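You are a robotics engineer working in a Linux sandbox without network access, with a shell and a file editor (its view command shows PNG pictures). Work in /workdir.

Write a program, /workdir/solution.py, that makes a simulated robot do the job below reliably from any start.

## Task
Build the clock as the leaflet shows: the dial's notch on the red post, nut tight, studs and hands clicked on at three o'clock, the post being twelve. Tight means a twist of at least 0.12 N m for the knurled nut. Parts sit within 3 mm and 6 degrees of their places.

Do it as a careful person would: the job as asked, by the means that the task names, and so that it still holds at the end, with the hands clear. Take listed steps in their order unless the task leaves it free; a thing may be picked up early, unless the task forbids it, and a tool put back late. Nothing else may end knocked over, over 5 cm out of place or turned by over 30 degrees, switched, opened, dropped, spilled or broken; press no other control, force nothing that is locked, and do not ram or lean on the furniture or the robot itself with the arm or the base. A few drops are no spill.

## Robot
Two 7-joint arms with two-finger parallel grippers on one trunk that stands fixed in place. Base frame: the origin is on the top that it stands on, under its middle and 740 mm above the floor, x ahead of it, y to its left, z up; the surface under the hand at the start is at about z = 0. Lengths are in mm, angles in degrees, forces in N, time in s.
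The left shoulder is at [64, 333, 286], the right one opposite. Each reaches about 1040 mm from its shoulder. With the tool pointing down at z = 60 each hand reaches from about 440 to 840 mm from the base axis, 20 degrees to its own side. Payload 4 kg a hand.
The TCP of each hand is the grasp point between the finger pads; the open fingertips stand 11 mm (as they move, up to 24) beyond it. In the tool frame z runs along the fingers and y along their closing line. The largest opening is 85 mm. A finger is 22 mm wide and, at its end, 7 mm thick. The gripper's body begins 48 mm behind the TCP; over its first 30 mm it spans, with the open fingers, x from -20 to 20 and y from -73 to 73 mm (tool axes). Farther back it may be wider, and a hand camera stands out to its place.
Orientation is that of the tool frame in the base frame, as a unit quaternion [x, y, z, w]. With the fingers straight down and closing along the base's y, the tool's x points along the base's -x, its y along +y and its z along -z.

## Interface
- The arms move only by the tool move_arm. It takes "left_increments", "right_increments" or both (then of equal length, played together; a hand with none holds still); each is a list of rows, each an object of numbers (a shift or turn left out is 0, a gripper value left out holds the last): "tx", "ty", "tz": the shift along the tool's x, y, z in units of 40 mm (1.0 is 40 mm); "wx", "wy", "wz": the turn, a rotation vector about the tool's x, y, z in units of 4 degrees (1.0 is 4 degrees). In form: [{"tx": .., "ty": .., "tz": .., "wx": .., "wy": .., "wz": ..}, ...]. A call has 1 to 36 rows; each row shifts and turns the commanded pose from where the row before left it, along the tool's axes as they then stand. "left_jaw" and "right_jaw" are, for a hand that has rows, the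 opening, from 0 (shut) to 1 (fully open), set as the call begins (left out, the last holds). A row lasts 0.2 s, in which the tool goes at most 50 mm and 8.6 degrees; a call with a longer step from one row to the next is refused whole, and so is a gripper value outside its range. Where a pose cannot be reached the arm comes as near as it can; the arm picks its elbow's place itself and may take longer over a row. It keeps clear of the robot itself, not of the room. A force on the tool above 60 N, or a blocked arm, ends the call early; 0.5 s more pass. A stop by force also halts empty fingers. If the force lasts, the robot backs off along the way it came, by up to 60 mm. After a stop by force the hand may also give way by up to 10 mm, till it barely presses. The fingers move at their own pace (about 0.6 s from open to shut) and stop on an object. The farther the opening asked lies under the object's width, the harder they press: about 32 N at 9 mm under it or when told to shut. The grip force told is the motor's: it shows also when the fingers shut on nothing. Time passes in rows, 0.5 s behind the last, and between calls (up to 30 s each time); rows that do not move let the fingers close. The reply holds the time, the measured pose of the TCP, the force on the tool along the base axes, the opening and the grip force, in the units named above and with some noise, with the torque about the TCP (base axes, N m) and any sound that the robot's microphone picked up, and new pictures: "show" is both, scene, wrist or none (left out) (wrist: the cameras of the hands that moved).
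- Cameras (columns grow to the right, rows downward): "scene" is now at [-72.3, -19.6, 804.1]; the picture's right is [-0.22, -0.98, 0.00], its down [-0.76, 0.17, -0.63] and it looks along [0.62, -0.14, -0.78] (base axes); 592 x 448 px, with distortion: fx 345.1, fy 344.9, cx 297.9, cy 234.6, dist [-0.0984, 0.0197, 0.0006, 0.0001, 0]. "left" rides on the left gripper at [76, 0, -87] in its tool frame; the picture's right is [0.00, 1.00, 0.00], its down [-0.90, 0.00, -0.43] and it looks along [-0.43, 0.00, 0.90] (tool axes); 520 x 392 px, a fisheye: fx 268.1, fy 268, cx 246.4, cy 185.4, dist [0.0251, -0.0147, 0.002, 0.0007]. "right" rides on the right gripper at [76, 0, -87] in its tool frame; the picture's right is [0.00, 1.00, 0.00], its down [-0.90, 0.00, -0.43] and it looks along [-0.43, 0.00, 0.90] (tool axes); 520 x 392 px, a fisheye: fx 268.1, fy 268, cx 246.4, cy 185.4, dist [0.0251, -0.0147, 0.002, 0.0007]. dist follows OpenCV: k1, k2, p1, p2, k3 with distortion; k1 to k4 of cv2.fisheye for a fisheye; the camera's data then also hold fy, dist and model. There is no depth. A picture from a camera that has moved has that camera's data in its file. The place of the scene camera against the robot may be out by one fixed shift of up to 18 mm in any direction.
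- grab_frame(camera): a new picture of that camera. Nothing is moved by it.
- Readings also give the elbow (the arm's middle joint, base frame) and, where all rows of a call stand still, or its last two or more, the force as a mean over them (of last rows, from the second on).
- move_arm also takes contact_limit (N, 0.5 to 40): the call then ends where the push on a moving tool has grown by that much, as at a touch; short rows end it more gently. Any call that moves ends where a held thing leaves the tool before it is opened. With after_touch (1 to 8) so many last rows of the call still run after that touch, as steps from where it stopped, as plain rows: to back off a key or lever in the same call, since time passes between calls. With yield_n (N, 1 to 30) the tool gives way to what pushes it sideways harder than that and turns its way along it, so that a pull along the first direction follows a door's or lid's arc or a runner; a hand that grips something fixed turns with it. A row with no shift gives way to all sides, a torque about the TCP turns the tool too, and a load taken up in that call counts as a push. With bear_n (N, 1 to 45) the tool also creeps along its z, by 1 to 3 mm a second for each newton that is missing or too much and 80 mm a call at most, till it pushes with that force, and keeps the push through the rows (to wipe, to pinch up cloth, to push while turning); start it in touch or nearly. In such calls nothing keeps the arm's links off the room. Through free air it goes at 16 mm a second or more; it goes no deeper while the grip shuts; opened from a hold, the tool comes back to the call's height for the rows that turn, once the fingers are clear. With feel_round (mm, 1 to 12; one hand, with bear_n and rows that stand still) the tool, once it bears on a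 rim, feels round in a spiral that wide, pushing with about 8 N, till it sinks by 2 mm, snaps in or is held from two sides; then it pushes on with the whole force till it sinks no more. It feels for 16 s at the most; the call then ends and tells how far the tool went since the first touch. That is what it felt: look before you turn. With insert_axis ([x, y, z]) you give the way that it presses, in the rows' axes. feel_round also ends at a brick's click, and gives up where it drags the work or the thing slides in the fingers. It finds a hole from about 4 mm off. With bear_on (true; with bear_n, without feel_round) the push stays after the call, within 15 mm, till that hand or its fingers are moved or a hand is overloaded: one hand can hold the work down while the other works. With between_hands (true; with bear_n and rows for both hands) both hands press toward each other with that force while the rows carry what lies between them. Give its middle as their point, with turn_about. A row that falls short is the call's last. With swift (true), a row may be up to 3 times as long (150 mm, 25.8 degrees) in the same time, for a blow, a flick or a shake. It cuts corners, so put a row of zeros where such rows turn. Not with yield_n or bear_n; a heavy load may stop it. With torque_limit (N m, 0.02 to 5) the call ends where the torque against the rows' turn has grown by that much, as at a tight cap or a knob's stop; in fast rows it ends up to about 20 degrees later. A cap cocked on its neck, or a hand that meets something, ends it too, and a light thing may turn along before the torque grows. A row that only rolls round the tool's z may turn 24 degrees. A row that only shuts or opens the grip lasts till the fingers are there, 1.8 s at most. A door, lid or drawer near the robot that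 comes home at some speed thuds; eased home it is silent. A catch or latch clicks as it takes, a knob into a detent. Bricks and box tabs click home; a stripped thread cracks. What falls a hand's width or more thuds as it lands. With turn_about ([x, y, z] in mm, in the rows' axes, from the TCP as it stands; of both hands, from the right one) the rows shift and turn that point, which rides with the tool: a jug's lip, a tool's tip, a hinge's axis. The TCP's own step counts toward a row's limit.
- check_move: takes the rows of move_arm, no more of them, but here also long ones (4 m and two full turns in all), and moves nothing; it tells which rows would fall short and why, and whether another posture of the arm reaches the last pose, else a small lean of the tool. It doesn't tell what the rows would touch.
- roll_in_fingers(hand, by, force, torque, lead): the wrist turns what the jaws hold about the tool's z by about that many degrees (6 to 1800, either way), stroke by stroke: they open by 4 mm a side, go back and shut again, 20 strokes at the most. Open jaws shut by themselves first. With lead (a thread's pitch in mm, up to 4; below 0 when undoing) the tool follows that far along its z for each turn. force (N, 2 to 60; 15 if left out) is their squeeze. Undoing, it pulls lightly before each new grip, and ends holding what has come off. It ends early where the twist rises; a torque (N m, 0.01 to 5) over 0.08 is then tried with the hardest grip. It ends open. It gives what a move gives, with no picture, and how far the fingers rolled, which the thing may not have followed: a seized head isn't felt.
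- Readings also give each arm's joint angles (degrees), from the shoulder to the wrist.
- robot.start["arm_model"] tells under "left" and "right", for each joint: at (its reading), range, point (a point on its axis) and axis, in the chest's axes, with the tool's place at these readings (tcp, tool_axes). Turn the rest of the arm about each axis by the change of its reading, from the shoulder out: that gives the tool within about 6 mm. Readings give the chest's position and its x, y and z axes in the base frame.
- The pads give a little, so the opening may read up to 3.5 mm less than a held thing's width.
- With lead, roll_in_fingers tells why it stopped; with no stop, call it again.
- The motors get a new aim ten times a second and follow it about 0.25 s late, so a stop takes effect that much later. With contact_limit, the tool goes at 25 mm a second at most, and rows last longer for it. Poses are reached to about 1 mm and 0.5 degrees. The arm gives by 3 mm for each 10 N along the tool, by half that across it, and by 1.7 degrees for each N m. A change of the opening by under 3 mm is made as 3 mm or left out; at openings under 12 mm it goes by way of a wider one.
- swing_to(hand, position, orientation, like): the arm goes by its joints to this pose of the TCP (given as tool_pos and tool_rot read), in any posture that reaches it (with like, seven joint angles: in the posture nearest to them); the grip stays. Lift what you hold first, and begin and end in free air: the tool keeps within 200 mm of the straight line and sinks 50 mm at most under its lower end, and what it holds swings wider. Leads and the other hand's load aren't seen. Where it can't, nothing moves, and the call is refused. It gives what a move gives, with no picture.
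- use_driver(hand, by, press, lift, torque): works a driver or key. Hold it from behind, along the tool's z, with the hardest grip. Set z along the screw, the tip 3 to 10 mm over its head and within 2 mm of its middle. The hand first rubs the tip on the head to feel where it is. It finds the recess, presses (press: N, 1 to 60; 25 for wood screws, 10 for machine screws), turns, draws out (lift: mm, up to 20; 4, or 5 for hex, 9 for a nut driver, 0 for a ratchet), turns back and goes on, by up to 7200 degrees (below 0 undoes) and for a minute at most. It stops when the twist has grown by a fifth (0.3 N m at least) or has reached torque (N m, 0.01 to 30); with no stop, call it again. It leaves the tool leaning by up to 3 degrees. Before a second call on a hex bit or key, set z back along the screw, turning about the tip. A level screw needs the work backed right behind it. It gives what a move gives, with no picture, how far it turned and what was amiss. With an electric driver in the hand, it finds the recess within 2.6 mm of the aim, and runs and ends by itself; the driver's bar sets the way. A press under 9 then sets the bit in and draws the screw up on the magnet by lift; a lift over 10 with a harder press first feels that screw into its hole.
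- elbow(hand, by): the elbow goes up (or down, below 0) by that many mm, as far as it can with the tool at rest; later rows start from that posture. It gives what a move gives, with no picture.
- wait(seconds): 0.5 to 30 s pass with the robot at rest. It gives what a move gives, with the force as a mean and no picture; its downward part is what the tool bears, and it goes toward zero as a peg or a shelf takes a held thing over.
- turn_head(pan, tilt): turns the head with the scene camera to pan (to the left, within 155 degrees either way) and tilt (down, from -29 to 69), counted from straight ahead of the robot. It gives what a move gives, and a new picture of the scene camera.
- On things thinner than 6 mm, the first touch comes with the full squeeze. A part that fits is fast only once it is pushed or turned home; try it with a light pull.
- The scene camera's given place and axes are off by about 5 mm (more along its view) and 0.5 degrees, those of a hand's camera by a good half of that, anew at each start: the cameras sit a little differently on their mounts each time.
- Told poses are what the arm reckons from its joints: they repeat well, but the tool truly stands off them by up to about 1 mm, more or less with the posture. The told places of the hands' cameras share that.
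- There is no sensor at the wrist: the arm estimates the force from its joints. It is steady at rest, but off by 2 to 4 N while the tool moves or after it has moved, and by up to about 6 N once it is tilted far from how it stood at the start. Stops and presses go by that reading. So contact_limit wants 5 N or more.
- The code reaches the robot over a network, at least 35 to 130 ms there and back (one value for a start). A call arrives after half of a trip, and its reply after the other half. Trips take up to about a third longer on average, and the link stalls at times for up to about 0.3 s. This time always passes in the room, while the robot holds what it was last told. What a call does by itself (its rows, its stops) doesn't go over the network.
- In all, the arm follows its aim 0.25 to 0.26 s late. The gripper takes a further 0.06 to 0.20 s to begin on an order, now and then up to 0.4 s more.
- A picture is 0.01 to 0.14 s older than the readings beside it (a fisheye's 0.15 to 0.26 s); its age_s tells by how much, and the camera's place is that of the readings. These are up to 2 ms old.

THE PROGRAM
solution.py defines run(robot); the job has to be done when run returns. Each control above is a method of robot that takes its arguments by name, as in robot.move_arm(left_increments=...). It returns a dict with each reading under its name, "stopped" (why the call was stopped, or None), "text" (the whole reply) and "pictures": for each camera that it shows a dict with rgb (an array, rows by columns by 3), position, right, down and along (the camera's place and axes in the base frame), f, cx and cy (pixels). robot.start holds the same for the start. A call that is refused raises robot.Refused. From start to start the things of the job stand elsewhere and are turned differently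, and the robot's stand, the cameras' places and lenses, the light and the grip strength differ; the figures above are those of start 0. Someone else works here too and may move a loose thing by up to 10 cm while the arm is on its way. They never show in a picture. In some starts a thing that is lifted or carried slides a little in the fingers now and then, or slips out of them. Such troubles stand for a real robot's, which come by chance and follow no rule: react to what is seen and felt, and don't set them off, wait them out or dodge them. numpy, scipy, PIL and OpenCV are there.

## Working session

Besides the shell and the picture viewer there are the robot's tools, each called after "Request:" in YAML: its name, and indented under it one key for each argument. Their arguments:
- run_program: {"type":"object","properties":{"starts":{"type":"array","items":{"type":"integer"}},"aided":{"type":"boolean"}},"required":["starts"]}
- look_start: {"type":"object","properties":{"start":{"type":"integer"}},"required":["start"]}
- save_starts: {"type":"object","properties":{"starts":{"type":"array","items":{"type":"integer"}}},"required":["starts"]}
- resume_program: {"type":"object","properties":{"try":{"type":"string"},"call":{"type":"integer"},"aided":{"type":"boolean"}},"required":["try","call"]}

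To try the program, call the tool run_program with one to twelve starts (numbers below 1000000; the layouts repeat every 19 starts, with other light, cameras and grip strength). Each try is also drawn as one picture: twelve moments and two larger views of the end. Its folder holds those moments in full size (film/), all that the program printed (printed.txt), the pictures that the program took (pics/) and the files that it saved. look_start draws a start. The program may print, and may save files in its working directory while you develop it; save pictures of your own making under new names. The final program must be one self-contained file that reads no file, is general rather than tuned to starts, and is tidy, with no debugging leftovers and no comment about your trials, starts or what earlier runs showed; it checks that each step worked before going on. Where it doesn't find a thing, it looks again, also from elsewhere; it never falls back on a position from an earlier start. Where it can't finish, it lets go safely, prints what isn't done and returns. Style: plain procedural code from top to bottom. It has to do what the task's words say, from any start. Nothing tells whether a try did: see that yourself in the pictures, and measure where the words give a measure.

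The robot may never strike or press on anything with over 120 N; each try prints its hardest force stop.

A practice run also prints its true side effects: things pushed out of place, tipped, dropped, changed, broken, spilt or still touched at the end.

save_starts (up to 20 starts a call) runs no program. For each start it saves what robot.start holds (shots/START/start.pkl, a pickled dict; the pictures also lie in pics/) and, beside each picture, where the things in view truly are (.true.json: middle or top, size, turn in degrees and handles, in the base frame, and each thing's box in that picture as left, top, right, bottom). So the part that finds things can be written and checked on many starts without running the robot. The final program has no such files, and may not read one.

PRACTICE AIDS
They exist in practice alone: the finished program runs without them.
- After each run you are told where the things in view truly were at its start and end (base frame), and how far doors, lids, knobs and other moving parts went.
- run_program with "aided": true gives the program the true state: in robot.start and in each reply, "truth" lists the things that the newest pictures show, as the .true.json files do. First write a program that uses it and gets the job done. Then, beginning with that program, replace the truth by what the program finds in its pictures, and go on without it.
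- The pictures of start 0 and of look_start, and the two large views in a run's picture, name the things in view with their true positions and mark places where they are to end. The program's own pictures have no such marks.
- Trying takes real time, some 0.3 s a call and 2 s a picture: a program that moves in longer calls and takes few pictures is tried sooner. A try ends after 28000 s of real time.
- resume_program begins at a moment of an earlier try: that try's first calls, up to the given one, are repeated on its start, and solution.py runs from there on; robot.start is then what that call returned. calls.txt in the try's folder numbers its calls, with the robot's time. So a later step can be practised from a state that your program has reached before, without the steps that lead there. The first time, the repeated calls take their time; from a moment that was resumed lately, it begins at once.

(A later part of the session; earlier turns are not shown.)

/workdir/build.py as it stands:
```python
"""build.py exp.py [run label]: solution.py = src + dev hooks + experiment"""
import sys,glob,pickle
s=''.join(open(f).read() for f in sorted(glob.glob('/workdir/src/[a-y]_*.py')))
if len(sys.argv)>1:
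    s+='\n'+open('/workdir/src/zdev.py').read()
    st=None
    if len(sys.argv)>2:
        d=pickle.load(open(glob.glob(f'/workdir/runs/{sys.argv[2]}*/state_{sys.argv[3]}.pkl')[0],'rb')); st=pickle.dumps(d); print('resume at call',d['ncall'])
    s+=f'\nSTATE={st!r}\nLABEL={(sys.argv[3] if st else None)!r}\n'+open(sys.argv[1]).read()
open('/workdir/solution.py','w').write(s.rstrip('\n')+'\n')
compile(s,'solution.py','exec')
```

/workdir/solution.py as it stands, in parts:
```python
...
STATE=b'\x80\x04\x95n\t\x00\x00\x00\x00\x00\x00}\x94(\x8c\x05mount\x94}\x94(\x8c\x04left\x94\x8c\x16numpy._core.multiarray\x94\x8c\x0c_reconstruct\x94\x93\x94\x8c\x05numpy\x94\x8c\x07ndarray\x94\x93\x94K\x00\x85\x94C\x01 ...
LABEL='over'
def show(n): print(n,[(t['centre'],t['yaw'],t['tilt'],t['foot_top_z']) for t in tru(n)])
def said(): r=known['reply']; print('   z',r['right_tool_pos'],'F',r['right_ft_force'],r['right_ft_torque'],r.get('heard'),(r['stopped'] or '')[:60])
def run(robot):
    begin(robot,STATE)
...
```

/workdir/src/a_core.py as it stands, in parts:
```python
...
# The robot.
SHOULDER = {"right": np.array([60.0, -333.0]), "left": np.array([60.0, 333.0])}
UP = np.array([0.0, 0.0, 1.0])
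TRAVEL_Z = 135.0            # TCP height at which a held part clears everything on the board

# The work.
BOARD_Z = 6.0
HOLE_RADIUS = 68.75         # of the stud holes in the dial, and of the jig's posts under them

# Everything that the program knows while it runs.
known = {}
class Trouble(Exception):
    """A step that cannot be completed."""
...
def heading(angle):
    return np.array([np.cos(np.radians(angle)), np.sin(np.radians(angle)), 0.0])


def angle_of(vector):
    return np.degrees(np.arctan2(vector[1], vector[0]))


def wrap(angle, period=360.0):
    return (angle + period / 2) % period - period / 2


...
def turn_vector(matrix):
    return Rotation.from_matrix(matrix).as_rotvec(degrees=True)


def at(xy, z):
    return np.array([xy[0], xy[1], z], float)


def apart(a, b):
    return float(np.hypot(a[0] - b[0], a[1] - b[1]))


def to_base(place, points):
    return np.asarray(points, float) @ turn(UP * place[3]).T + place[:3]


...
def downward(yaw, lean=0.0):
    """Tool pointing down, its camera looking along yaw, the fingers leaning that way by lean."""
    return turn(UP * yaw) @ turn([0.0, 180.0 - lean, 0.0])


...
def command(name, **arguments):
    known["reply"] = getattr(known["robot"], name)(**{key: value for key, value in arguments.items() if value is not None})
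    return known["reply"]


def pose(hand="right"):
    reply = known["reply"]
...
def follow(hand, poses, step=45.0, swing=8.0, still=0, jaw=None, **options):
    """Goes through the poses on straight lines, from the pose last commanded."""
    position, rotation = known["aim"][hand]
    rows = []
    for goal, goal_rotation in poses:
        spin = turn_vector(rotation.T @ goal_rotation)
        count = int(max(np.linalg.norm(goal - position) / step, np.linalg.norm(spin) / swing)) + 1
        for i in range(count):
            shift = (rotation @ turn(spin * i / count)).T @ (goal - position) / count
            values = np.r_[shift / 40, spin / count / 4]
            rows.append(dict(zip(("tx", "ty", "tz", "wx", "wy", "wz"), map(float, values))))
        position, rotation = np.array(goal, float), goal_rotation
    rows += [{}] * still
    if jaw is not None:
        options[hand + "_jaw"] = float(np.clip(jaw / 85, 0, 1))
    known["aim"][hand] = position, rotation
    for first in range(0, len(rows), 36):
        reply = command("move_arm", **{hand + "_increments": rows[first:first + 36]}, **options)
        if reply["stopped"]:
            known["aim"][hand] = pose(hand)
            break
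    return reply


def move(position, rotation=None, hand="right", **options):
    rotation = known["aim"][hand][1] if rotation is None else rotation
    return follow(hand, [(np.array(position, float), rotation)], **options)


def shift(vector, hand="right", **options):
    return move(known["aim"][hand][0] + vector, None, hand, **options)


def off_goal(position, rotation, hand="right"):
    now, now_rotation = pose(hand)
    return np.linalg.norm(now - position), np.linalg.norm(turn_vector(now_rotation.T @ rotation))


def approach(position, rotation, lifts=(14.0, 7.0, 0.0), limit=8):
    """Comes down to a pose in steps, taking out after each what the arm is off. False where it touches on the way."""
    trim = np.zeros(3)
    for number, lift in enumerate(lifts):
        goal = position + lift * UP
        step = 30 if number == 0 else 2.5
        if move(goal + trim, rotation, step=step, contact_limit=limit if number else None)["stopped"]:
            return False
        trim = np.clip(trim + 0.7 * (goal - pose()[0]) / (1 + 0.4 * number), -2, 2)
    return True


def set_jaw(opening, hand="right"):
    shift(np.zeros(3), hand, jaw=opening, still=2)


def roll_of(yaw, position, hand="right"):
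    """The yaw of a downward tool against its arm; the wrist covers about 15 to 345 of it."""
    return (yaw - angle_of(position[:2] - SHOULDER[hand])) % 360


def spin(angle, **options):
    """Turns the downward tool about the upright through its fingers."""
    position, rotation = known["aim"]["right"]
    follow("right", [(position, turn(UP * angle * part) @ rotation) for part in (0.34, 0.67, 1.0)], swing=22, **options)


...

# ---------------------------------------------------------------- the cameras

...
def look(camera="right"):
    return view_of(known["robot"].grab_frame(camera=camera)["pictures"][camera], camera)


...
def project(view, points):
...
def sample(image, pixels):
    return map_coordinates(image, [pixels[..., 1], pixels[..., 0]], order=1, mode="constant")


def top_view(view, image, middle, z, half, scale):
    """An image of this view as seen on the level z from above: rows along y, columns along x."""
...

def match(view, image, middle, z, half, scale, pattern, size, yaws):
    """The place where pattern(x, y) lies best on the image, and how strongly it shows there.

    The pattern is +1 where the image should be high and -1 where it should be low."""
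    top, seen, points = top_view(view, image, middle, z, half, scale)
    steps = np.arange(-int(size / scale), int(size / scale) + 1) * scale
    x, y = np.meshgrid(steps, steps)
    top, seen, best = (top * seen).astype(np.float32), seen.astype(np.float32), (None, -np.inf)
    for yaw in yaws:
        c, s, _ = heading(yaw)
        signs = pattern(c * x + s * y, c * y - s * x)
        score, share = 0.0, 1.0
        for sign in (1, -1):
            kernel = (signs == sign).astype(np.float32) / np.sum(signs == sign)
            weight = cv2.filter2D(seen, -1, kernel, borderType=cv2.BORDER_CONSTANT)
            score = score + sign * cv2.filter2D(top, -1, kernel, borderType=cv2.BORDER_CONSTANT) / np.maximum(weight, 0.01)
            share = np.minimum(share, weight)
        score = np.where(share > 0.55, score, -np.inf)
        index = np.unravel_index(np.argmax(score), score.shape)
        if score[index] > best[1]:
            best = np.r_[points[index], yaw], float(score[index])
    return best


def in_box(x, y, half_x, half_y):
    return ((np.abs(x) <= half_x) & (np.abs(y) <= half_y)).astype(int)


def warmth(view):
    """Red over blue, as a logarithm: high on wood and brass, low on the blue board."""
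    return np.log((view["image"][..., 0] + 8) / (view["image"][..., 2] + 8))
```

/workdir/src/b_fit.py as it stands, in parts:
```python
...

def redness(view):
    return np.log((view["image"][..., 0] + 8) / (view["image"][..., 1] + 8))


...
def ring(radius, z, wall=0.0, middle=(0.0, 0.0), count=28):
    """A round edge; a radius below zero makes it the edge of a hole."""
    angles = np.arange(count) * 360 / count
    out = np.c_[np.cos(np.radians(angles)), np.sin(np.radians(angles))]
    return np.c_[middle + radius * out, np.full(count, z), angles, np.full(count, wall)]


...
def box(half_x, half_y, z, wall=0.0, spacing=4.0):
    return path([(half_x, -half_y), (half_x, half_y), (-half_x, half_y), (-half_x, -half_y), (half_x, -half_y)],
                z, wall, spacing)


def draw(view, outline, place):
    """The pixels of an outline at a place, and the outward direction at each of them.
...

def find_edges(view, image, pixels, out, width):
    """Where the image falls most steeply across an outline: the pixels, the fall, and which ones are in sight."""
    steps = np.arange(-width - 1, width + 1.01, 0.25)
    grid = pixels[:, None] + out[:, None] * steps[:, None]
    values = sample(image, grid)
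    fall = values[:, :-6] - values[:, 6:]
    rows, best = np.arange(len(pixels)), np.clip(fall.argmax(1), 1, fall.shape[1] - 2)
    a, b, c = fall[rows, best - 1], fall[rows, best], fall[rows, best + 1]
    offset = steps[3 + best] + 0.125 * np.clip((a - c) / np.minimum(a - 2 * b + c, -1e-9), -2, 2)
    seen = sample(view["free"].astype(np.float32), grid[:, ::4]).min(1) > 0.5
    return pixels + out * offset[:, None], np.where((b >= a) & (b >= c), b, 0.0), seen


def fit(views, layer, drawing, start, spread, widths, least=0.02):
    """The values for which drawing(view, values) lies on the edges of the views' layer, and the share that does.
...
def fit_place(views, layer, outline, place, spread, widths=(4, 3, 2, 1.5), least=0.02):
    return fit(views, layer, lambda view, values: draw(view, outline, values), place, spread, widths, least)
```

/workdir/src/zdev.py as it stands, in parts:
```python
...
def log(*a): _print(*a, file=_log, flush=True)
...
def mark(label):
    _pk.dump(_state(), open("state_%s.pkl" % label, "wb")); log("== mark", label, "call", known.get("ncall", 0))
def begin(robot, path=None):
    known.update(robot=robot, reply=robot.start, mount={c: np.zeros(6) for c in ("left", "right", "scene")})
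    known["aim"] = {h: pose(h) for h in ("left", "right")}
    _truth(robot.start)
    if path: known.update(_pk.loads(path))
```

```bash
cd /workdir; cp -r src src_old; python - <<'EOF'
import re
s=open('src/a_core.py').read()
s=s.replace('''SHOULDER = {"right": np.array([60.0, -333.0]), "left": np.array([60.0, 333.0])}
UP = np.array([0.0, 0.0, 1.0])
TRAVEL_Z = 135.0            # TCP height at which a held part clears everything on the board

# The work.
BOARD_Z = 6.0
HOLE_RADIUS = 68.75         # of the stud holes in the dial, and of the jig's posts under them
''','''SHOULDER = np.array([60.0, -330.0, 286.0])      # of the right arm, which does the work
WRIST, REACH = 310.0, 715.0                     # TCP to wrist, and shoulder to wrist at most
UP, STILL = np.array([0.0, 0.0, 1.0]), np.zeros(3)
TRAVEL_Z = 125.0                                # TCP height at which a held part clears everything on the board

# What is fixed on the board, in the board's axes: middle, half sizes and top.
BOARD, RACK, BAR = (0, 0, 380, 167, 6), (265, -17, 66, 12, 18), (270, -92, 45, 4, 16)
HAND_RESTS = [(204, 61, 31, 7, 24), (214, 116, 41, 7, 24)]
PEDESTAL = (-225, 22, 36)

# The clock in its jig: the height of each part's underside, and the radius of the stud holes and the posts.
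SEAT = {"movement": 36.0, "rubber washer": 52.0, "dial": 55.0, "brass washer": 61.0, "nut": 62.6, "stud": 61.0,
        "hour hand": 71.6, "minute hand": 78.1}
SHAFT_TOP = 84.5
HOLE_RADIUS, RED_POST_RADIUS = 68.75, 82.0
''')
s=s.replace('''    return known["reply"]


def pose(''','''    known["sounds"] += str(known["reply"].get("heard", ""))
    return known["reply"]


def pose(''')
a=s.index('def roll_of'); b=s.index('# ---------------------------------------------------------------- the cameras')
s=s[:a]+'''def yaw_of(rotation):
    return angle_of(rotation[:, 1]) - 90


def bearing(point):
    return angle_of(point[:3] - SHOULDER)


def roll_of(yaw, point):
    """The yaw of a downward tool against its arm; the wrist covers about 15 to 345 of it."""
    return (yaw - bearing(point)) % 360


def roll_now():
    position, rotation = known["aim"]["right"]
    return roll_of(yaw_of(rotation), position)


def lean_for(point):
    """The lean that a tool at roll 180 needs to work at a far point."""
    return -float(np.clip((apart(point, SHOULDER) - 680) / 4, 0, 45))


def reachable(position, rotation):
    wrist = at(position, max(position[2], 100)) - WRIST * rotation[:, 2]
    return np.linalg.norm(wrist - SHOULDER) < REACH and 20 < roll_of(yaw_of(rotation), position) < 340


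def travel(position, yaw, lean=0.0, height=TRAVEL_Z, **options):
    """Takes the tool over everything to a new pose, rolling the way that the wrist allows. False where it falls short."""
    start, rotation = known["aim"]["right"]
    rolls = roll_now(), roll_of(yaw, position)
    leans = np.degrees(np.arctan2(rotation[:, 2] @ heading(yaw_of(rotation)), -rotation[2, 2])), lean
    a, b = at(start, max(start[2], height)), at(position, max(position[2], height))
    poses = [(a, rotation)] if a[2] > start[2] + 1 else []
    parts = int(max(abs(rolls[1] - rolls[0]) / 30, apart(a, b) / 170)) + 1
    for part in np.arange(1, parts + 1) / parts:
        point = a + (b - a) * part
        poses.append((point, downward(bearing(point) + np.interp(part, [0, 1], rolls), np.interp(part, [0, 1], leans))))
    if b[2] > position[2]:
        poses.append((np.array(position, float), downward(yaw, lean)))
    return arrive(poses, **options)


def arrive(poses, still=2, **options):
    """Follows the poses and tells whether the tool got to the last of them."""
    stopped = follow("right", poses, still=still, **options)["stopped"]
    position, rotation = pose()
    if np.linalg.norm(position - poses[-1][0]) > 5 or np.linalg.norm(turn_vector(rotation.T @ poses[-1][1])) > 2.5:
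        known["aim"]["right"] = position, rotation
        return False
    return not stopped


'''+s[b:]
a=s.index('def off_goal'); b=s.index('def approach')
s=s[:a]+s[b:]
s=s.replace('''def set_jaw(opening, hand="right"):
    shift(np.zeros(3), hand, jaw=opening, still=2)''','''def set_jaw(opening):
    shift(STILL, jaw=opening, still=2)''')
s=s.replace('''        count = int(max(np.linalg.norm(goal - position) / step, np.linalg.norm(spin) / swing)) + 1
''','''        rolls_only = np.linalg.norm(goal - position) < 0.01 and np.hypot(*spin[:2]) < 0.01
        count = int(max(np.linalg.norm(goal - position) / step, np.linalg.norm(spin) / (22 if rolls_only else swing))) + 1
''')
a=s.index('def match('); b=s.index('def in_box')
s=s[:a]+'''def match(view, image, middle, z, half, scale, pattern, size, yaws=(0,), count=1):
    """The places where pattern(x, y) lies best on the image, each with how strongly it shows there.

    The pattern is +1 where the image should be high and -1 where it should be low, and reaches out by size."""
    top, seen, points = top_view(view, image, middle, z, half, scale)
    steps = np.arange(-int(size / scale), int(size / scale) + 1) * scale
    x, y = np.meshgrid(steps, steps)
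    top, seen = (top * seen).astype(np.float32), seen.astype(np.float32)
    best, best_yaw = np.full(top.shape, -9.0), np.zeros(top.shape)
    for yaw in yaws:
        c, s, _ = heading(yaw)
        signs = pattern(c * x + s * y, c * y - s * x)
        score, share = 0.0, 1.0
        for sign in (1, -1):
            kernel = (signs == sign).astype(np.float32) / np.sum(signs == sign)
            weight = cv2.filter2D(seen, -1, kernel, borderType=cv2.BORDER_CONSTANT)
            score = score + sign * cv2.filter2D(top, -1, kernel, borderType=cv2.BORDER_CONSTANT) / np.maximum(weight, 0.01)
            share = np.minimum(share, weight)
        better = (share > 0.55) & (score > best)
        best[better], best_yaw[better] = score[better], yaw
    peaks = []
    for _ in range(count):
        index = np.unravel_index(np.argmax(best), best.shape)
        peaks.append((np.r_[points[index], best_yaw[index]], float(best[index])))
        best[np.linalg.norm(points - points[index], axis=2) < min(size, 30)] = -9.0
    return peaks


def disc(outer, inner=-np.inf):
    """The signed distance from a disc or a ring."""
    return lambda x, y: np.maximum(np.hypot(x, y) - outer, inner - np.hypot(x, y))


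def strip(first, last, half_width):
    """The signed distance from a rectangle that lies along x."""
    return lambda x, y: np.maximum(np.maximum(first - x, x - last), np.abs(y) - half_width)


def rimmed(rim, *shapes):
    """The pattern of a thing made of these shapes: +1 on it and -1 on a rim around it."""
    def pattern(x, y):
        distance = np.min([shape(x, y) for shape in shapes], 0)
        return 2 * (distance < 0) - (distance < rim)

    return pattern


'''
open('src/a_core.py','w').write(s)

s=open('src/b_fit.py').read()
s=s.replace('''def redness(view):''','''def warmth(view):
    """Red over blue, as a logarithm: high on wood and brass, low on the blue board."""
    return np.log((view["image"][..., 0] + 8) / (view["image"][..., 2] + 8))


def redness(view):''')
s=s.replace('''def find_edges(''','''def contrast(view, image, outline, place):
    """How much higher the image is just inside an outline than just outside it."""
    pixels, out = draw(view, outline, place)
    seen = sample(view["free"].astype(np.float32), pixels) > 0.5
    return np.sum((sample(image, pixels - 1.5 * out) - sample(image, pixels + 1.5 * out))[seen]) / max(np.sum(seen), len(seen) / 2)


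def find_edges(''')
open('src/b_fit.py','w').write(s)
s=open('src/zdev.py').read()
s=s.replace('known.update(robot=robot, reply=robot.start,','known.update(robot=robot, reply=robot.start, sounds="", fitted={}, studded=[],')
open('src/zdev.py','w').write(s)
EOF
cat > src/c_jig.py <<'EOF'
# ---------------------------------------------------------------- the board and the jig

JIG_RIM = np.vstack([box(36.8, 36.8, 43)] + [ring(7, 55, middle=HOLE_RADIUS * heading(a)[:2], count=16) for a in (0, 90, 180, 270)])

# Where the hand camera looks for things from: the TCP in the board's axes.
LOOKOUTS = [(250, -25, 190), (250, 120, 190), (30, -25, 190), (30, 110, 190), (420, 20, 190), (-130, -10, 190)]


def find_board():
    """Finds the blue board with the scene camera."""
    def pattern(x, y):
        return 2 * (strip(-380, 380, 167)(x, y) < 0) - (strip(-410, 410, 197)(x, y) < 0).astype(int) - (strip(-340, 340, 127)(x, y) < 0)

    for pan in (None, -25, -50, 0, 25):
        if pan is not None:
            command("turn_head", pan=pan, tilt=50)
        view = look("scene")
        place, score = match(view, -np.clip(warmth(view), -0.8, 0.8), [650, -300], BOARD[4], 750, 6, pattern, 460, np.arange(46, 226, 2))[0]
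        log("board", place, score)
        if score > 0.15:
            known["board"] = at(place, 0).tolist() + place[3:].tolist()
            known["board"] = np.array(known["board"])
            return
    raise Trouble("the work board is not in sight")


def look_out(u, v, z):
    """A view across the board from this point above it."""
    point = to_base(known["board"], [u, v, z])
    lean = lean_for(point + 30 * heading(bearing(point)))
    travel(point, known["board"][3] + (90 if lean == 0 else 50), lean, jaw=85)
    return look()


def measure_board():
    """Corrects the board's place by its stud rack."""
    for lookout in LOOKOUTS[:2] + [(230, -10, 150)]:
        view, board = look_out(*lookout), known["board"]
        rack, _ = match(view, np.clip(warmth(view), -0.3, 0.5), to_base(board, [*RACK[:2], 0]), RACK[4], 130, 2,
                        rimmed(10, strip(-64, 64, 11)), 80, board[3] + np.arange(-8, 9, 2))[0]
        rack, share = fit_place([view], red_light, box(*RACK[2:4], 0), rack, [5, 5, 0, 3], (5, 4, 3, 2, 1.5))
        log("rack", rack, share)
        if share > 0.55:
            known["board"] = np.r_[to_base(rack, [-RACK[0], -RACK[1], -RACK[4]]), rack[3]]
            return
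    raise Trouble("the stud rack is not in sight")


def find_jig():
    """Finds the jig from above the board, then measures it and the mount of the hand camera from four sides."""
    yaw = known["board"][3] - 90
    for u in (100, 20, 200):
        travel(to_base(known["board"], [u, 0, 310]), yaw, jaw=85)
        view = look()
        place, _ = match(view, np.clip(warmth(view), -0.3, 0.5), known["board"], 43, 400, 3, rimmed(19, strip(-35, 35, 35)), 78, np.arange(0, 90, 5))[0]
        views = []
        for way, z in ((0, 150), (90, 110), (180, 100), (270, 130)):
            travel(at(place, z) + heading(yaw + way) * (54 - 0.4 * z), yaw + way)
            views.append(dict(look(), index=len(views)))
        jig, mount, share = calibrate(views, np.r_[place[:2], 0, place[3]])
        log("jig", jig, mount, share)
        if share > 0.7:
            known["mount"]["right"] = mount
            known["jig"] = np.r_[jig[:3], twelve_way(views, jig)]
            return
    raise Trouble("the jig is not in sight")


def calibrate(views, jig):
    """The jig's place and the camera's mount that fit these views; each view may be a little off as well."""
    def drawing(outline):
        return lambda view, values: draw(dict(view, mount=values[4:10] + np.r_[values[10:].reshape(-1, 3)[view["index"]], 0, 0, 0]),
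                                         outline, values[:4])

    count = 3 * len(views)
    values, _ = fit(views, warmth, drawing(box(36.8, 36.8, 43, 23)), np.r_[jig, np.zeros(6 + count)],
                    [20, 20, 0, 10, 6, 6, 6, 0, 0, 0] + [0] * count, (18, 10, 6), 0.05)
    values, share = fit(views, red_light, drawing(JIG_RIM), values,
                        [20, 20, 0, 10, 6, 6, 6, 0.5, 0.5, 0.5] + [0.4] * count, (5, 4, 3, 2, 1.5, 1.5))
    return values[:4], values[4:10], share


def twelve_way(views, jig):
    """The direction from the jig's middle to its red post."""
    ways = jig[3] + np.arange(4) * 90
    reds = [sum(sample(redness(view), project(view, at(jig, 62) + RED_POST_RADIUS * heading(way))[None])[0] for view in views) for way in ways]
    return wrap(ways[np.argmax(reds)])


EOF
python - <<'EOF'
s=open('/workdir/src/c_jig.py').read()
s=s.replace('''            known["board"] = at(place, 0).tolist() + place[3:].tolist()
            known["board"] = np.array(known["board"])
''','''            known["board"] = np.r_[at(place, 0), place[3]]
''')
open('/workdir/src/c_jig.py','w').write(s)
EOF
cat > e12.py <<'EOF'
def close_views(guess):
    lean=lean_for(guess); yaw=bearing(guess)+np.clip(roll_now(),150,210); R=downward(yaw,lean)
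    z=120 if apart(guess,known['jig'])<230 else 85
    p=at(guess,z)-at(R@[76,0,-87],0)
    travel(p,yaw,lean,height=z,jaw=85); a=look()
    travel(at(guess,z),yaw,lean,height=z); return a,look()
def run(robot):
    begin(robot,STATE)
    move(at(pose()[0],370)); move([330,220,380],hand='left')
    find_board(); find_jig(); 
    T={}
    def keep():
        for t in known['truth']: T[(t['name'],)+tuple(np.round(np.array(t['centre'])/8))]=t
    keep(); measure_board(); keep(); mark('board')
    for l in LOOKOUTS[1:]: look_out(*l); keep()
    done=[]
    for n in ('clock movement','rubber washer','brass washer','knurled nut','hour stud','hour hand','minute hand'):
        for t in [t for t in list(T.values()) if t['name']==n]:
            if any(m==n and apart(c,t['centre'])<6 for m,c in done): continue
            g=np.array(t['centre'])+np.r_[np.random.uniform(-3,3,2),0]
            if 'hand' in n: g=g-heading(known['board'][3])*(14 if n[0]=='h' else 24)
            close_views(g); keep(); done.append((n,t['centre'])); log('thing',n,t['centre'],known['npic']-1)
    _pk.dump(dict(T=T,done=done),open('truth2.pkl','wb'))
EOF
mv src/d_parts.py src/f_dial.py src_old/ ; python build.py e12.py
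```

```text
(no output)
```

Request:
run_program:
  starts: [20,31,23,26,30,32,33,37,24,36]
  aided: true

```text
start 20: the program ran to its end; ended at 73 s after 65 calls; force stops 0; side effects: none; picture: runs/018_start20/film.png
truly, at the start (base frame, mm): clock jig middle [617.0, -343.0, 38.0], turned 137.0 degrees; clock movement middle [368.0, -83.0, 30.0], turned -152.0 degrees; rubber washer middle [521.0, -108.0, 17.0], turned 135.0 degrees; poured dial middle [773.0, -521.0, 39.0], turned 100.0 degrees; brass washer middle [486.0, -72.0, 17.0], turned 135.0 degrees; knurled nut middle [551.0, -241.0, 10.0], turned -134.0 degrees; hour stud middle [552.0, -92.0, 13.0], turned -133.0 degrees; hour stud middle [498.0, -137.0, 13.0], turned -16.0 degrees; hour stud middle [404.0, -145.0, 13.0], turned 29.0 degrees; hour stud middle [392.0, -8.0, 7.0], turned -125.0 degrees; hour hand middle [442.0, -245.0, 21.0], turned 135.0 degrees; minute hand middle [396.0, -277.0, 21.0], turned 45.0 degrees; leaflet middle [446.0, -555.0, 133.0], turned 135.0 degrees; clock work board middle [629.0, -346.0, 18.0], turned 135.0 degrees
truly, at the end (base frame, mm): clock jig middle [617.0, -343.0, 38.0], turned 137.0 degrees; clock movement middle [368.0, -83.0, 30.0], turned -152.0 degrees; rubber washer middle [521.0, -108.0, 17.0], turned 135.0 degrees; poured dial middle [773.0, -521.0, 39.0], turned 100.0 degrees; brass washer middle [486.0, -72.0, 17.0], turned 135.0 degrees; knurled nut middle [551.0, -241.0, 10.0], turned -134.0 degrees; hour stud middle [552.0, -92.0, 13.0], turned -133.0 degrees; hour stud middle [498.0, -137.0, 13.0], turned -16.0 degrees; hour stud middle [404.0, -145.0, 13.0], turned 29.0 degrees; hour stud middle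 [392.0, -8.0, 7.0], turned -125.0 degrees; hour hand middle [442.0, -245.0, 21.0], turned 135.0 degrees; minute hand middle [396.0, -277.0, 21.0], turned 45.0 degrees; leaflet middle [446.0, -555.0, 133.0], turned 135.0 degrees; clock work board middle [629.0, -346.0, 18.0], turned 135.0 degrees

start 31: the program ran to its end; ended at 76 s after 65 calls; force stops 0; side effects: none; picture: runs/018_start31/film.png
truly, at the start (base frame, mm): clock jig middle [614.0, -419.0, 38.0], turned 130.0 degrees; clock movement middle [661.0, -198.0, 30.0], turned -163.0 degrees; rubber washer middle [557.0, -143.0, 17.0], turned 135.0 degrees; poured dial middle [808.0, -556.0, 39.0], turned 100.0 degrees; brass washer middle [521.0, -108.0, 17.0], turned 135.0 degrees; knurled nut middle [555.0, -310.0, 10.0], turned 174.0 degrees; hour stud middle [595.0, -146.0, 13.0], turned -44.0 degrees; hour stud middle [440.0, -183.0, 13.0], turned -147.0 degrees; hour stud middle [518.0, -125.0, 12.0], turned 158.0 degrees; hour stud middle [397.0, -132.0, 13.0], turned 93.0 degrees; hour hand middle [477.0, -280.0, 21.0], turned 135.0 degrees; minute hand middle [432.0, -312.0, 21.0], turned 45.0 degrees; leaflet middle [461.0, -617.0, 133.0], turned 141.0 degrees; clock work board middle [665.0, -382.0, 18.0], turned 135.0 degrees
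truly, at the end (base frame, mm): clock jig middle [614.0, -419.0, 38.0], turned 130.0 degrees; clock movement middle [661.0, -198.0, 30.0], turned -163.0 degrees; rubber washer middle [557.0, -143.0, 17.0], turned 135.0 degrees; poured dial middle [808.0, -556.0, 39.0], turned 100.0 degrees; brass washer middle [521.0, -108.0, 17.0], turned 135.0 degrees; knurled nut middle [555.0, -310.0, 10.0], turned 174.0 degrees; hour stud middle [595.0, -146.0, 13.0], turned -44.0 degrees; hour stud middle [440.0, -183.0, 13.0], turned -147.0 degrees; hour stud middle [518.0, -125.0, 12.0], turned 158.0 degrees; hour stud middle [397.0, -132.0, 13.0], turned 93.0 degrees; hour hand middle [477.0, -280.0, 21.0], turned 135.0 degrees; minute hand middle [432.0, -312.0, 21.0], turned 45.0 degrees; clock work board middle [665.0, -382.0, 18.0], turned 135.0 degrees; leaflet middle [461.0, -617.0, 133.0], turned 141.0 degrees

start 23: the program ran to its end; ended at 69 s after 65 calls; force stops 0; side effects: none; picture: runs/018_start23/film.png
truly, at the start (base frame, mm): clock jig middle [645.0, -473.0, 38.0], turned 135.0 degrees; clock movement middle [680.0, -310.0, 30.0], turned 43.0 degrees; rubber washer middle [557.0, -214.0, 17.0], turned 135.0 degrees; poured dial middle [808.0, -627.0, 39.0], turned 100.0 degrees; brass washer middle [521.0, -179.0, 17.0], turned 135.0 degrees; knurled nut middle [602.0, -361.0, 10.0], turned -148.0 degrees; hour stud middle [578.0, -267.0, 13.0], turned 80.0 degrees; hour stud middle [539.0, -174.0, 13.0], turned 161.0 degrees; hour stud middle [509.0, -224.0, 13.0], turned -88.0 degrees; hour stud middle [474.0, -177.0, 13.0], turned -171.0 degrees; hour hand middle [477.0, -351.0, 21.0], turned 135.0 degrees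; minute hand middle [432.0, -383.0, 21.0], turned 45.0 degrees; leaflet middle [424.0, -640.0, 133.0], turned 140.0 degrees; clock work board middle [665.0, -453.0, 18.0], turned 135.0 degrees
truly, at the end (base frame, mm): clock jig middle [645.0, -473.0, 38.0], turned 135.0 degrees; clock movement middle [680.0, -310.0, 30.0], turned 43.0 degrees; rubber washer middle [557.0, -214.0, 17.0], turned 135.0 degrees; poured dial middle [808.0, -627.0, 39.0], turned 100.0 degrees; brass washer middle [521.0, -179.0, 17.0], turned 135.0 degrees; knurled nut middle [602.0, -361.0, 10.0], turned -148.0 degrees; hour stud middle [578.0, -267.0, 13.0], turned 80.0 degrees; hour stud middle [539.0, -174.0, 13.0], turned 161.0 degrees; hour stud middle [509.0, -224.0, 13.0], turned -88.0 degrees; hour stud middle [474.0, -177.0, 13.0], turned -171.0 degrees; hour hand middle [477.0, -351.0, 21.0], turned 135.0 degrees; minute hand middle [432.0, -383.0, 21.0], turned 45.0 degrees; leaflet middle [424.0, -640.0, 133.0], turned 140.0 degrees; clock work board middle [665.0, -453.0, 18.0], turned 135.0 degrees

start 26: the program ran to its end; ended at 73 s after 65 calls; force stops 0; side effects: none; picture: runs/018_start26/film.png
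truly, at the start (base frame, mm): clock jig middle [707.0, -455.0, 38.0], turned 134.0 degrees; clock movement middle [423.0, -214.0, 30.0], turned 50.0 degrees; rubber washer middle [623.0, -195.0, 17.0], turned 134.0 degrees; poured dial middle [869.0, -612.0, 39.0], turned 99.0 degrees; brass washer middle [589.0, -159.0, 17.0], turned 134.0 degrees; knurled nut middle [713.0, -301.0, 10.0], turned -158.0 degrees; hour stud middle [535.0, -247.0, 13.0], turned -64.0 degrees; hour stud middle [540.0, -105.0, 13.0], turned -38.0 degrees; hour hand middle [542.0, -331.0, 21.0], turned 134.0 degrees; minute hand middle [496.0, -362.0, 21.0], turned 44.0 degrees; leaflet middle [483.0, -651.0, 133.0], turned 140.0 degrees
truly, at the end (base frame, mm): clock jig middle [707.0, -455.0, 38.0], turned 134.0 degrees; clock movement middle [423.0, -214.0, 30.0], turned 50.0 degrees; rubber washer middle [623.0, -195.0, 17.0], turned 134.0 degrees; poured dial middle [869.0, -612.0, 39.0], turned 99.0 degrees; brass washer middle [589.0, -159.0, 17.0], turned 134.0 degrees; knurled nut middle [713.0, -301.0, 10.0], turned -158.0 degrees; hour stud middle [593.0, -272.0, 19.0], turned -46.0 degrees; hour stud middle [615.0, -151.0, 13.0], turned 163.0 degrees; hour stud middle [535.0, -247.0, 13.0], turned -64.0 degrees; hour stud middle [540.0, -105.0, 13.0], turned -38.0 degrees; hour hand middle [542.0, -331.0, 21.0], turned 134.0 degrees; minute hand middle [496.0, -362.0, 21.0], turned 44.0 degrees; clock work board middle [728.0, -435.0, 18.0], turned 134.0 degrees; leaflet middle [483.0, -651.0, 133.0], turned 140.0 degrees

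start 30: the program ran to its end; ended at 71 s after 65 calls; force stops 0; side effects: none; picture: runs/018_start30/film.png
truly, at the start (base frame, mm): clock jig middle [666.0, -414.0, 38.0], turned 135.0 degrees; clock movement middle [790.0, -312.0, 30.0], turned 176.0 degrees; rubber washer middle [581.0, -155.0, 17.0], turned 135.0 degrees; poured dial middle [828.0, -570.0, 39.0], turned 100.0 degrees; brass washer middle [546.0, -119.0, 17.0], turned 135.0 degrees; knurled nut middle [562.0, -262.0, 10.0], turned -60.0 degrees; hour stud middle [533.0, -269.0, 13.0], turned -50.0 degrees; hour stud middle [503.0, -237.0, 13.0], turned -11.0 degrees; hour stud middle [520.0, -125.0, 13.0], turned 20.0 degrees; hour stud middle [456.0, -209.0, 13.0], turned -128.0 degrees; hour hand middle [500.0, -291.0, 21.0], turned 135.0 degrees; minute hand middle [454.0, -323.0, 21.0], turned 45.0 degrees; leaflet middle [502.0, -636.0, 133.0], turned 130.0 degrees; clock work board middle [687.0, -394.0, 18.0], turned 135.0 degrees
truly, at the end (base frame, mm): clock jig middle [666.0, -414.0, 38.0], turned 135.0 degrees; clock movement middle [790.0, -312.0, 30.0], turned 176.0 degrees; rubber washer middle [581.0, -155.0, 17.0], turned 135.0 degrees; poured dial middle [828.0, -570.0, 39.0], turned 100.0 degrees; brass washer middle [546.0, -119.0, 17.0], turned 135.0 degrees; knurled nut middle [562.0, -262.0, 10.0], turned -60.0 degrees; hour stud middle [533.0, -269.0, 13.0], turned -50.0 degrees; hour stud middle [503.0, -237.0, 13.0], turned -11.0 degrees; hour stud middle [520.0, -125.0, 13.0], turned 20.0 degrees; hour stud middle [456.0, -209.0, 13.0], turned -128.0 degrees; hour hand middle [500.0, -291.0, 21.0], turned 135.0 degrees; minute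 hand middle [454.0, -323.0, 21.0], turned 45.0 degrees; clock work board middle [687.0, -394.0, 18.0], turned 135.0 degrees; leaflet middle [502.0, -636.0, 133.0], turned 130.0 degrees

start 32: the program ran to its end; ended at 71 s after 65 calls; force stops 0; side effects: none; picture: runs/018_start32/film.png
truly, at the start (base frame, mm): clock jig middle [609.0, -366.0, 38.0], turned 135.0 degrees; clock movement middle [543.0, -199.0, 30.0], turned 139.0 degrees; rubber washer middle [522.0, -108.0, 17.0], turned 135.0 degrees; poured dial middle [773.0, -521.0, 39.0], turned 100.0 degrees; brass washer middle [486.0, -72.0, 17.0], turned 135.0 degrees; knurled nut middle [492.0, -269.0, 10.0], turned -97.0 degrees; hour stud middle [445.0, -201.0, 13.0], turned -114.0 degrees; hour stud middle [467.0, -159.0, 19.0], turned -45.0 degrees; hour stud middle [429.0, -173.0, 13.0], turned 94.0 degrees; hour stud middle [338.0, -82.0, 7.0], turned 145.0 degrees; hour hand middle [442.0, -244.0, 21.0], turned 135.0 degrees; minute hand middle [396.0, -277.0, 21.0], turned 45.0 degrees; leaflet middle [378.0, -527.0, 133.0], turned 128.0 degrees; clock work board middle [629.0, -346.0, 18.0], turned 135.0 degrees
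truly, at the end (base frame, mm): clock jig middle [609.0, -366.0, 38.0], turned 135.0 degrees; clock movement middle [543.0, -199.0, 30.0], turned 139.0 degrees; rubber washer middle [522.0, -108.0, 17.0], turned 135.0 degrees; poured dial middle [773.0, -521.0, 39.0], turned 100.0 degrees; brass washer middle [486.0, -72.0, 17.0], turned 135.0 degrees; knurled nut middle [492.0, -269.0, 10.0], turned -97.0 degrees; hour stud middle [445.0, -201.0, 13.0], turned -114.0 degrees; hour stud middle [467.0, -159.0, 19.0], turned -45.0 degrees; hour stud middle [429.0, -173.0, 13.0], turned 94.0 degrees; hour stud middle [338.0, -82.0, 7.0], turned 145.0 degrees; hour hand middle [442.0, -244.0, 21.0], turned 135.0 degrees; minute hand middle [396.0, -277.0, 21.0], turned 45.0 degrees; leaflet middle [378.0, -527.0, 133.0], turned 128.0 degrees; clock work board middle [629.0, -346.0, 18.0], turned 135.0 degrees

start 33: the program ran to its end; ended at 76 s after 65 calls; force stops 0; side effects: none; picture: runs/018_start33/film.png
truly, at the start (base frame, mm): clock jig middle [726.0, -394.0, 38.0], turned -46.0 degrees; clock movement middle [377.0, -269.0, 30.0], turned 80.0 degrees; rubber washer middle [592.0, -179.0, 17.0], turned 135.0 degrees; poured dial middle [843.0, -592.0, 39.0], turned 100.0 degrees; brass washer middle [557.0, -143.0, 17.0], turned 135.0 degrees; knurled nut middle [575.0, -319.0, 10.0], turned -28.0 degrees; hour stud middle [607.0, -243.0, 13.0], turned -14.0 degrees; hour stud middle [481.0, -214.0, 13.0], turned 24.0 degrees; hour stud middle [521.0, -168.0, 13.0], turned -43.0 degrees; hour stud middle [436.0, -174.0, 13.0], turned -73.0 degrees; hour hand middle [513.0, -315.0, 21.0], turned 135.0 degrees; minute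 hand middle [467.0, -348.0, 21.0], turned 45.0 degrees; leaflet middle [440.0, -559.0, 133.0], turned 133.0 degrees
truly, at the end (base frame, mm): clock jig middle [726.0, -394.0, 38.0], turned -46.0 degrees; clock movement middle [377.0, -269.0, 30.0], turned 80.0 degrees; rubber washer middle [592.0, -179.0, 17.0], turned 135.0 degrees; poured dial middle [843.0, -592.0, 39.0], turned 100.0 degrees; brass washer middle [557.0, -143.0, 17.0], turned 135.0 degrees; knurled nut middle [575.0, -319.0, 10.0], turned -28.0 degrees; hour stud middle [607.0, -243.0, 13.0], turned -14.0 degrees; hour stud middle [481.0, -214.0, 13.0], turned 24.0 degrees; hour stud middle [521.0, -168.0, 13.0], turned -43.0 degrees; hour stud middle [436.0, -174.0, 13.0], turned -73.0 degrees; hour hand middle [513.0, -315.0, 21.0], turned 135.0 degrees; minute hand middle [467.0, -348.0, 21.0], turned 45.0 degrees; leaflet middle [440.0, -559.0, 133.0], turned 133.0 degrees; clock work board middle [700.0, -417.0, 18.0], turned 135.0 degrees

start 37: the program ran to its end; ended at 72 s after 65 calls; force stops 0; side effects: none; picture: runs/018_start37/film.png
truly, at the start (base frame, mm): clock jig middle [723.0, -323.0, 38.0], turned -51.0 degrees; clock movement middle [395.0, -189.0, 30.0], turned 134.0 degrees; rubber washer middle [557.0, -143.0, 17.0], turned 135.0 degrees; poured dial middle [808.0, -556.0, 39.0], turned 100.0 degrees; brass washer middle [522.0, -108.0, 17.0], turned 135.0 degrees; knurled nut middle [561.0, -230.0, 10.0], turned -77.0 degrees; hour stud middle [520.0, -165.0, 13.0], turned 176.0 degrees; hour stud middle [537.0, -107.0, 13.0], turned -51.0 degrees; hour stud middle [504.0, -142.0, 13.0], turned 63.0 degrees; hour stud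 middle [400.0, -92.0, 7.0], turned 133.0 degrees; hour hand middle [477.0, -280.0, 21.0], turned 135.0 degrees; minute hand middle [432.0, -312.0, 21.0], turned 45.0 degrees; leaflet middle [493.0, -642.0, 133.0], turned 127.0 degrees; clock work board middle [665.0, -382.0, 18.0], turned 135.0 degrees
truly, at the end (base frame, mm): clock jig middle [723.0, -323.0, 38.0], turned -51.0 degrees; clock movement middle [395.0, -189.0, 30.0], turned 134.0 degrees; rubber washer middle [557.0, -143.0, 17.0], turned 135.0 degrees; poured dial middle [808.0, -556.0, 39.0], turned 100.0 degrees; brass washer middle [522.0, -108.0, 17.0], turned 135.0 degrees; knurled nut middle [561.0, -230.0, 10.0], turned -77.0 degrees; hour stud middle [520.0, -165.0, 13.0], turned 176.0 degrees; hour stud middle [537.0, -107.0, 13.0], turned -51.0 degrees; hour stud middle [504.0, -142.0, 13.0], turned 63.0 degrees; hour stud middle [400.0, -92.0, 7.0], turned 133.0 degrees; hour hand middle [477.0, -280.0, 21.0], turned 135.0 degrees; minute hand middle [432.0, -312.0, 21.0], turned 45.0 degrees; clock work board middle [665.0, -382.0, 18.0], turned 135.0 degrees; leaflet middle [493.0, -642.0, 133.0], turned 127.0 degrees

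start 24: the program ran to its end; ended at 74 s after 65 calls; force stops 0; side effects: none; picture: runs/018_start24/film.png
truly, at the start (base frame, mm): clock jig middle [653.0, -436.0, 38.0], turned -129.0 degrees; clock movement middle [718.0, -252.0, 30.0], turned 122.0 degrees; rubber washer middle [592.0, -179.0, 17.0], turned 135.0 degrees; poured dial middle [843.0, -592.0, 39.0], turned 100.0 degrees; brass washer middle [557.0, -143.0, 17.0], turned 135.0 degrees; hour stud middle [511.0, -260.0, 13.0], turned 140.0 degrees; hour stud middle [622.0, -151.0, 13.0], turned 108.0 degrees; hour stud middle [486.0, -226.0, 13.0], turned -39.0 degrees; hour stud middle [527.0, -118.0, 13.0], turned 17.0 degrees; hour hand middle [513.0, -315.0, 21.0], turned 135.0 degrees; minute hand middle [467.0, -348.0, 21.0], turned 45.0 degrees; leaflet middle [514.0, -680.0, 133.0], turned 138.0 degrees; clock work board middle [700.0, -417.0, 18.0], turned 135.0 degrees
truly, at the end (base frame, mm): clock jig middle [653.0, -436.0, 38.0], turned -129.0 degrees; clock movement middle [718.0, -252.0, 30.0], turned 122.0 degrees; rubber washer middle [592.0, -179.0, 17.0], turned 135.0 degrees; poured dial middle [843.0, -592.0, 39.0], turned 100.0 degrees; brass washer middle [557.0, -143.0, 17.0], turned 135.0 degrees; knurled nut middle [614.0, -288.0, 10.0], turned -87.0 degrees; hour stud middle [511.0, -260.0, 13.0], turned 140.0 degrees; hour stud middle [622.0, -151.0, 13.0], turned 108.0 degrees; hour stud middle [486.0, -226.0, 13.0], turned -39.0 degrees; hour stud middle [527.0, -118.0, 13.0], turned 17.0 degrees; hour hand middle [513.0, -315.0, 21.0], turned 135.0 degrees; minute hand middle [467.0, -348.0, 21.0], turned 45.0 degrees; clock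 work board middle [700.0, -417.0, 18.0], turned 135.0 degrees; leaflet middle [514.0, -680.0, 133.0], turned 138.0 degrees

start 36: the program ran to its end; ended at 70 s after 65 calls; force stops 0; side effects: none; picture: runs/018_start36/film.png
truly, at the start (base frame, mm): clock jig middle [603.0, -392.0, 38.0], turned 132.0 degrees; clock movement middle [619.0, -204.0, 30.0], turned -47.0 degrees; rubber washer middle [536.0, -111.0, 17.0], turned 135.0 degrees; poured dial middle [790.0, -523.0, 39.0], turned 100.0 degrees; brass washer middle [501.0, -76.0, 17.0], turned 135.0 degrees; knurled nut middle [526.0, -260.0, 10.0], turned -131.0 degrees; hour stud middle [461.0, -181.0, 13.0], turned 131.0 degrees; hour stud middle [406.0, -152.0, 13.0], turned -146.0 degrees; hour stud middle [462.0, -107.0, 13.0], turned -55.0 degrees; hour stud middle [419.0, -50.0, 13.0], turned 21.0 degrees; hour hand middle [458.0, -249.0, 21.0], turned 135.0 degrees; minute hand middle [412.0, -281.0, 21.0], turned 45.0 degrees; leaflet middle [407.0, -577.0, 133.0], turned 141.0 degrees; clock work board middle [646.0, -349.0, 18.0], turned 135.0 degrees
truly, at the end (base frame, mm): clock jig middle [603.0, -392.0, 38.0], turned 132.0 degrees; clock movement middle [619.0, -204.0, 30.0], turned -47.0 degrees; rubber washer middle [536.0, -111.0, 17.0], turned 135.0 degrees; poured dial middle [790.0, -523.0, 39.0], turned 100.0 degrees; brass washer middle [501.0, -76.0, 17.0], turned 135.0 degrees; knurled nut middle [526.0, -260.0, 10.0], turned -131.0 degrees; hour stud middle [461.0, -181.0, 13.0], turned 131.0 degrees; hour stud middle [406.0, -152.0, 13.0], turned -146.0 degrees; hour stud middle [462.0, -107.0, 13.0], turned -55.0 degrees;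 hour stud middle [419.0, -50.0, 13.0], turned 21.0 degrees; hour hand middle [458.0, -249.0, 21.0], turned 135.0 degrees; minute hand middle [412.0, -281.0, 21.0], turned 45.0 degrees; clock work board middle [646.0, -349.0, 18.0], turned 135.0 degrees; leaflet middle [407.0, -577.0, 133.0], turned 141.0 degrees
```

```bash
cd /workdir; grep -h "^board\|^rack\|^jig" runs/018*/log.txt | cut -c1-150; grep -c . runs/018*/log.txt; grep "stopped\|short" runs/018*/log.txt | cut -c1-250 | head
```

```text
board [ 626. -348.    6.  136.] 0.2765745222568512
jig [ 621.01 -338.33    0.     47.18] [ 1.99 -1.16 -4.24 -0.25 -0.25 -0.12] 0.9981343283582089
rack [ 453.67 -145.67   18.    134.8 ] 1.0
board [ 668. -450.    6.  134.] 0.31438499689102173
jig [ 648.64 -468.33    0.     45.01] [ 1.17 -0.57 -4.35  0.05 -0.01  0.03] 0.996268656716418
rack [ 489.01 -253.06   18.    135.12] 1.0
board [ 680. -402.    6.  136.] 0.29552626609802246
jig [ 648.6  -431.48    0.     50.64] [ 2.08  1.28  5.71 -0.16  0.13  0.01] 0.99812734082397
rack [ 525.38 -216.99   18.    134.79] 1.0
board [ 716. -420.    6.  134.] 0.2453216314315796
jig [ 711.61 -451.12    0.     44.27] [-1.56  1.02 -5.76 -0.1  -0.06 -0.11] 1.0
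rack [ 555.59 -233.77   18.    134.33] 1.0
board [ 704. -402.    6.  134.] 0.29754507541656494
jig [ 671.17 -410.39    0.     44.6 ] [-1.46  2.48  5.11 -0.13 -0.11 -0.09] 1.0
rack [ 513.97 -193.37   18.    134.58] 1.0
board [ 644. -360.    6.  136.] 0.2793278992176056
jig [ 618.63 -415.51    0.     40.23] [ 0.29 -1.77 -3.8  -0.06 -0.09 -0.08] 1.0
rack [ 489.93 -181.75   18.    134.99] 1.0
board [ 638. -342.    6.  134.] 0.3120226562023163
jig [ 613.45 -361.98    0.     44.9 ] [ 0.15  0.16  2.11 -0.11  0.03  0.06] 1.0
rack [ 454.45 -146.61   18.    134.98] 1.0
board [ 698. -402.    6.  134.] 0.30140721797943115
jig [ 722.59 -399.09    0.     43.87] [ 2.23  2.3   2.61 -0.3   0.05  0.01] 0.9963235294117647
rack [ 525.61 -217.57   18.    134.79] 1.0
board [ 638. -366.    6.  136.] 0.2913941740989685
jig [ 607.82 -387.13    0.     41.87] [-1.75 -0.75  2.58 -0.03 -0.01  0.01] 1.0
rack [ 468.98 -149.79   18.    135.85] 1.0
board [ 674. -378.    6.  134.] 0.28786951303482056
jig [ 718.25 -326.74    0.     38.73] [ 1.33  1.01 -0.76 -0.13 -0.08 -0.03] 0.9852941176470589
rack [ 490.14 -181.43   18.    135.09] 1.0
runs/018_start20/log.txt:79
runs/018_start23/log.txt:79
runs/018_start24/log.txt:79
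runs/018_start26/log.txt:79
runs/018_start30/log.txt:79
runs/018_start31/log.txt:79
runs/018_start32/log.txt:79
runs/018_start33/log.txt:79
runs/018_start36/log.txt:79
runs/018_start37/log.txt:79
```

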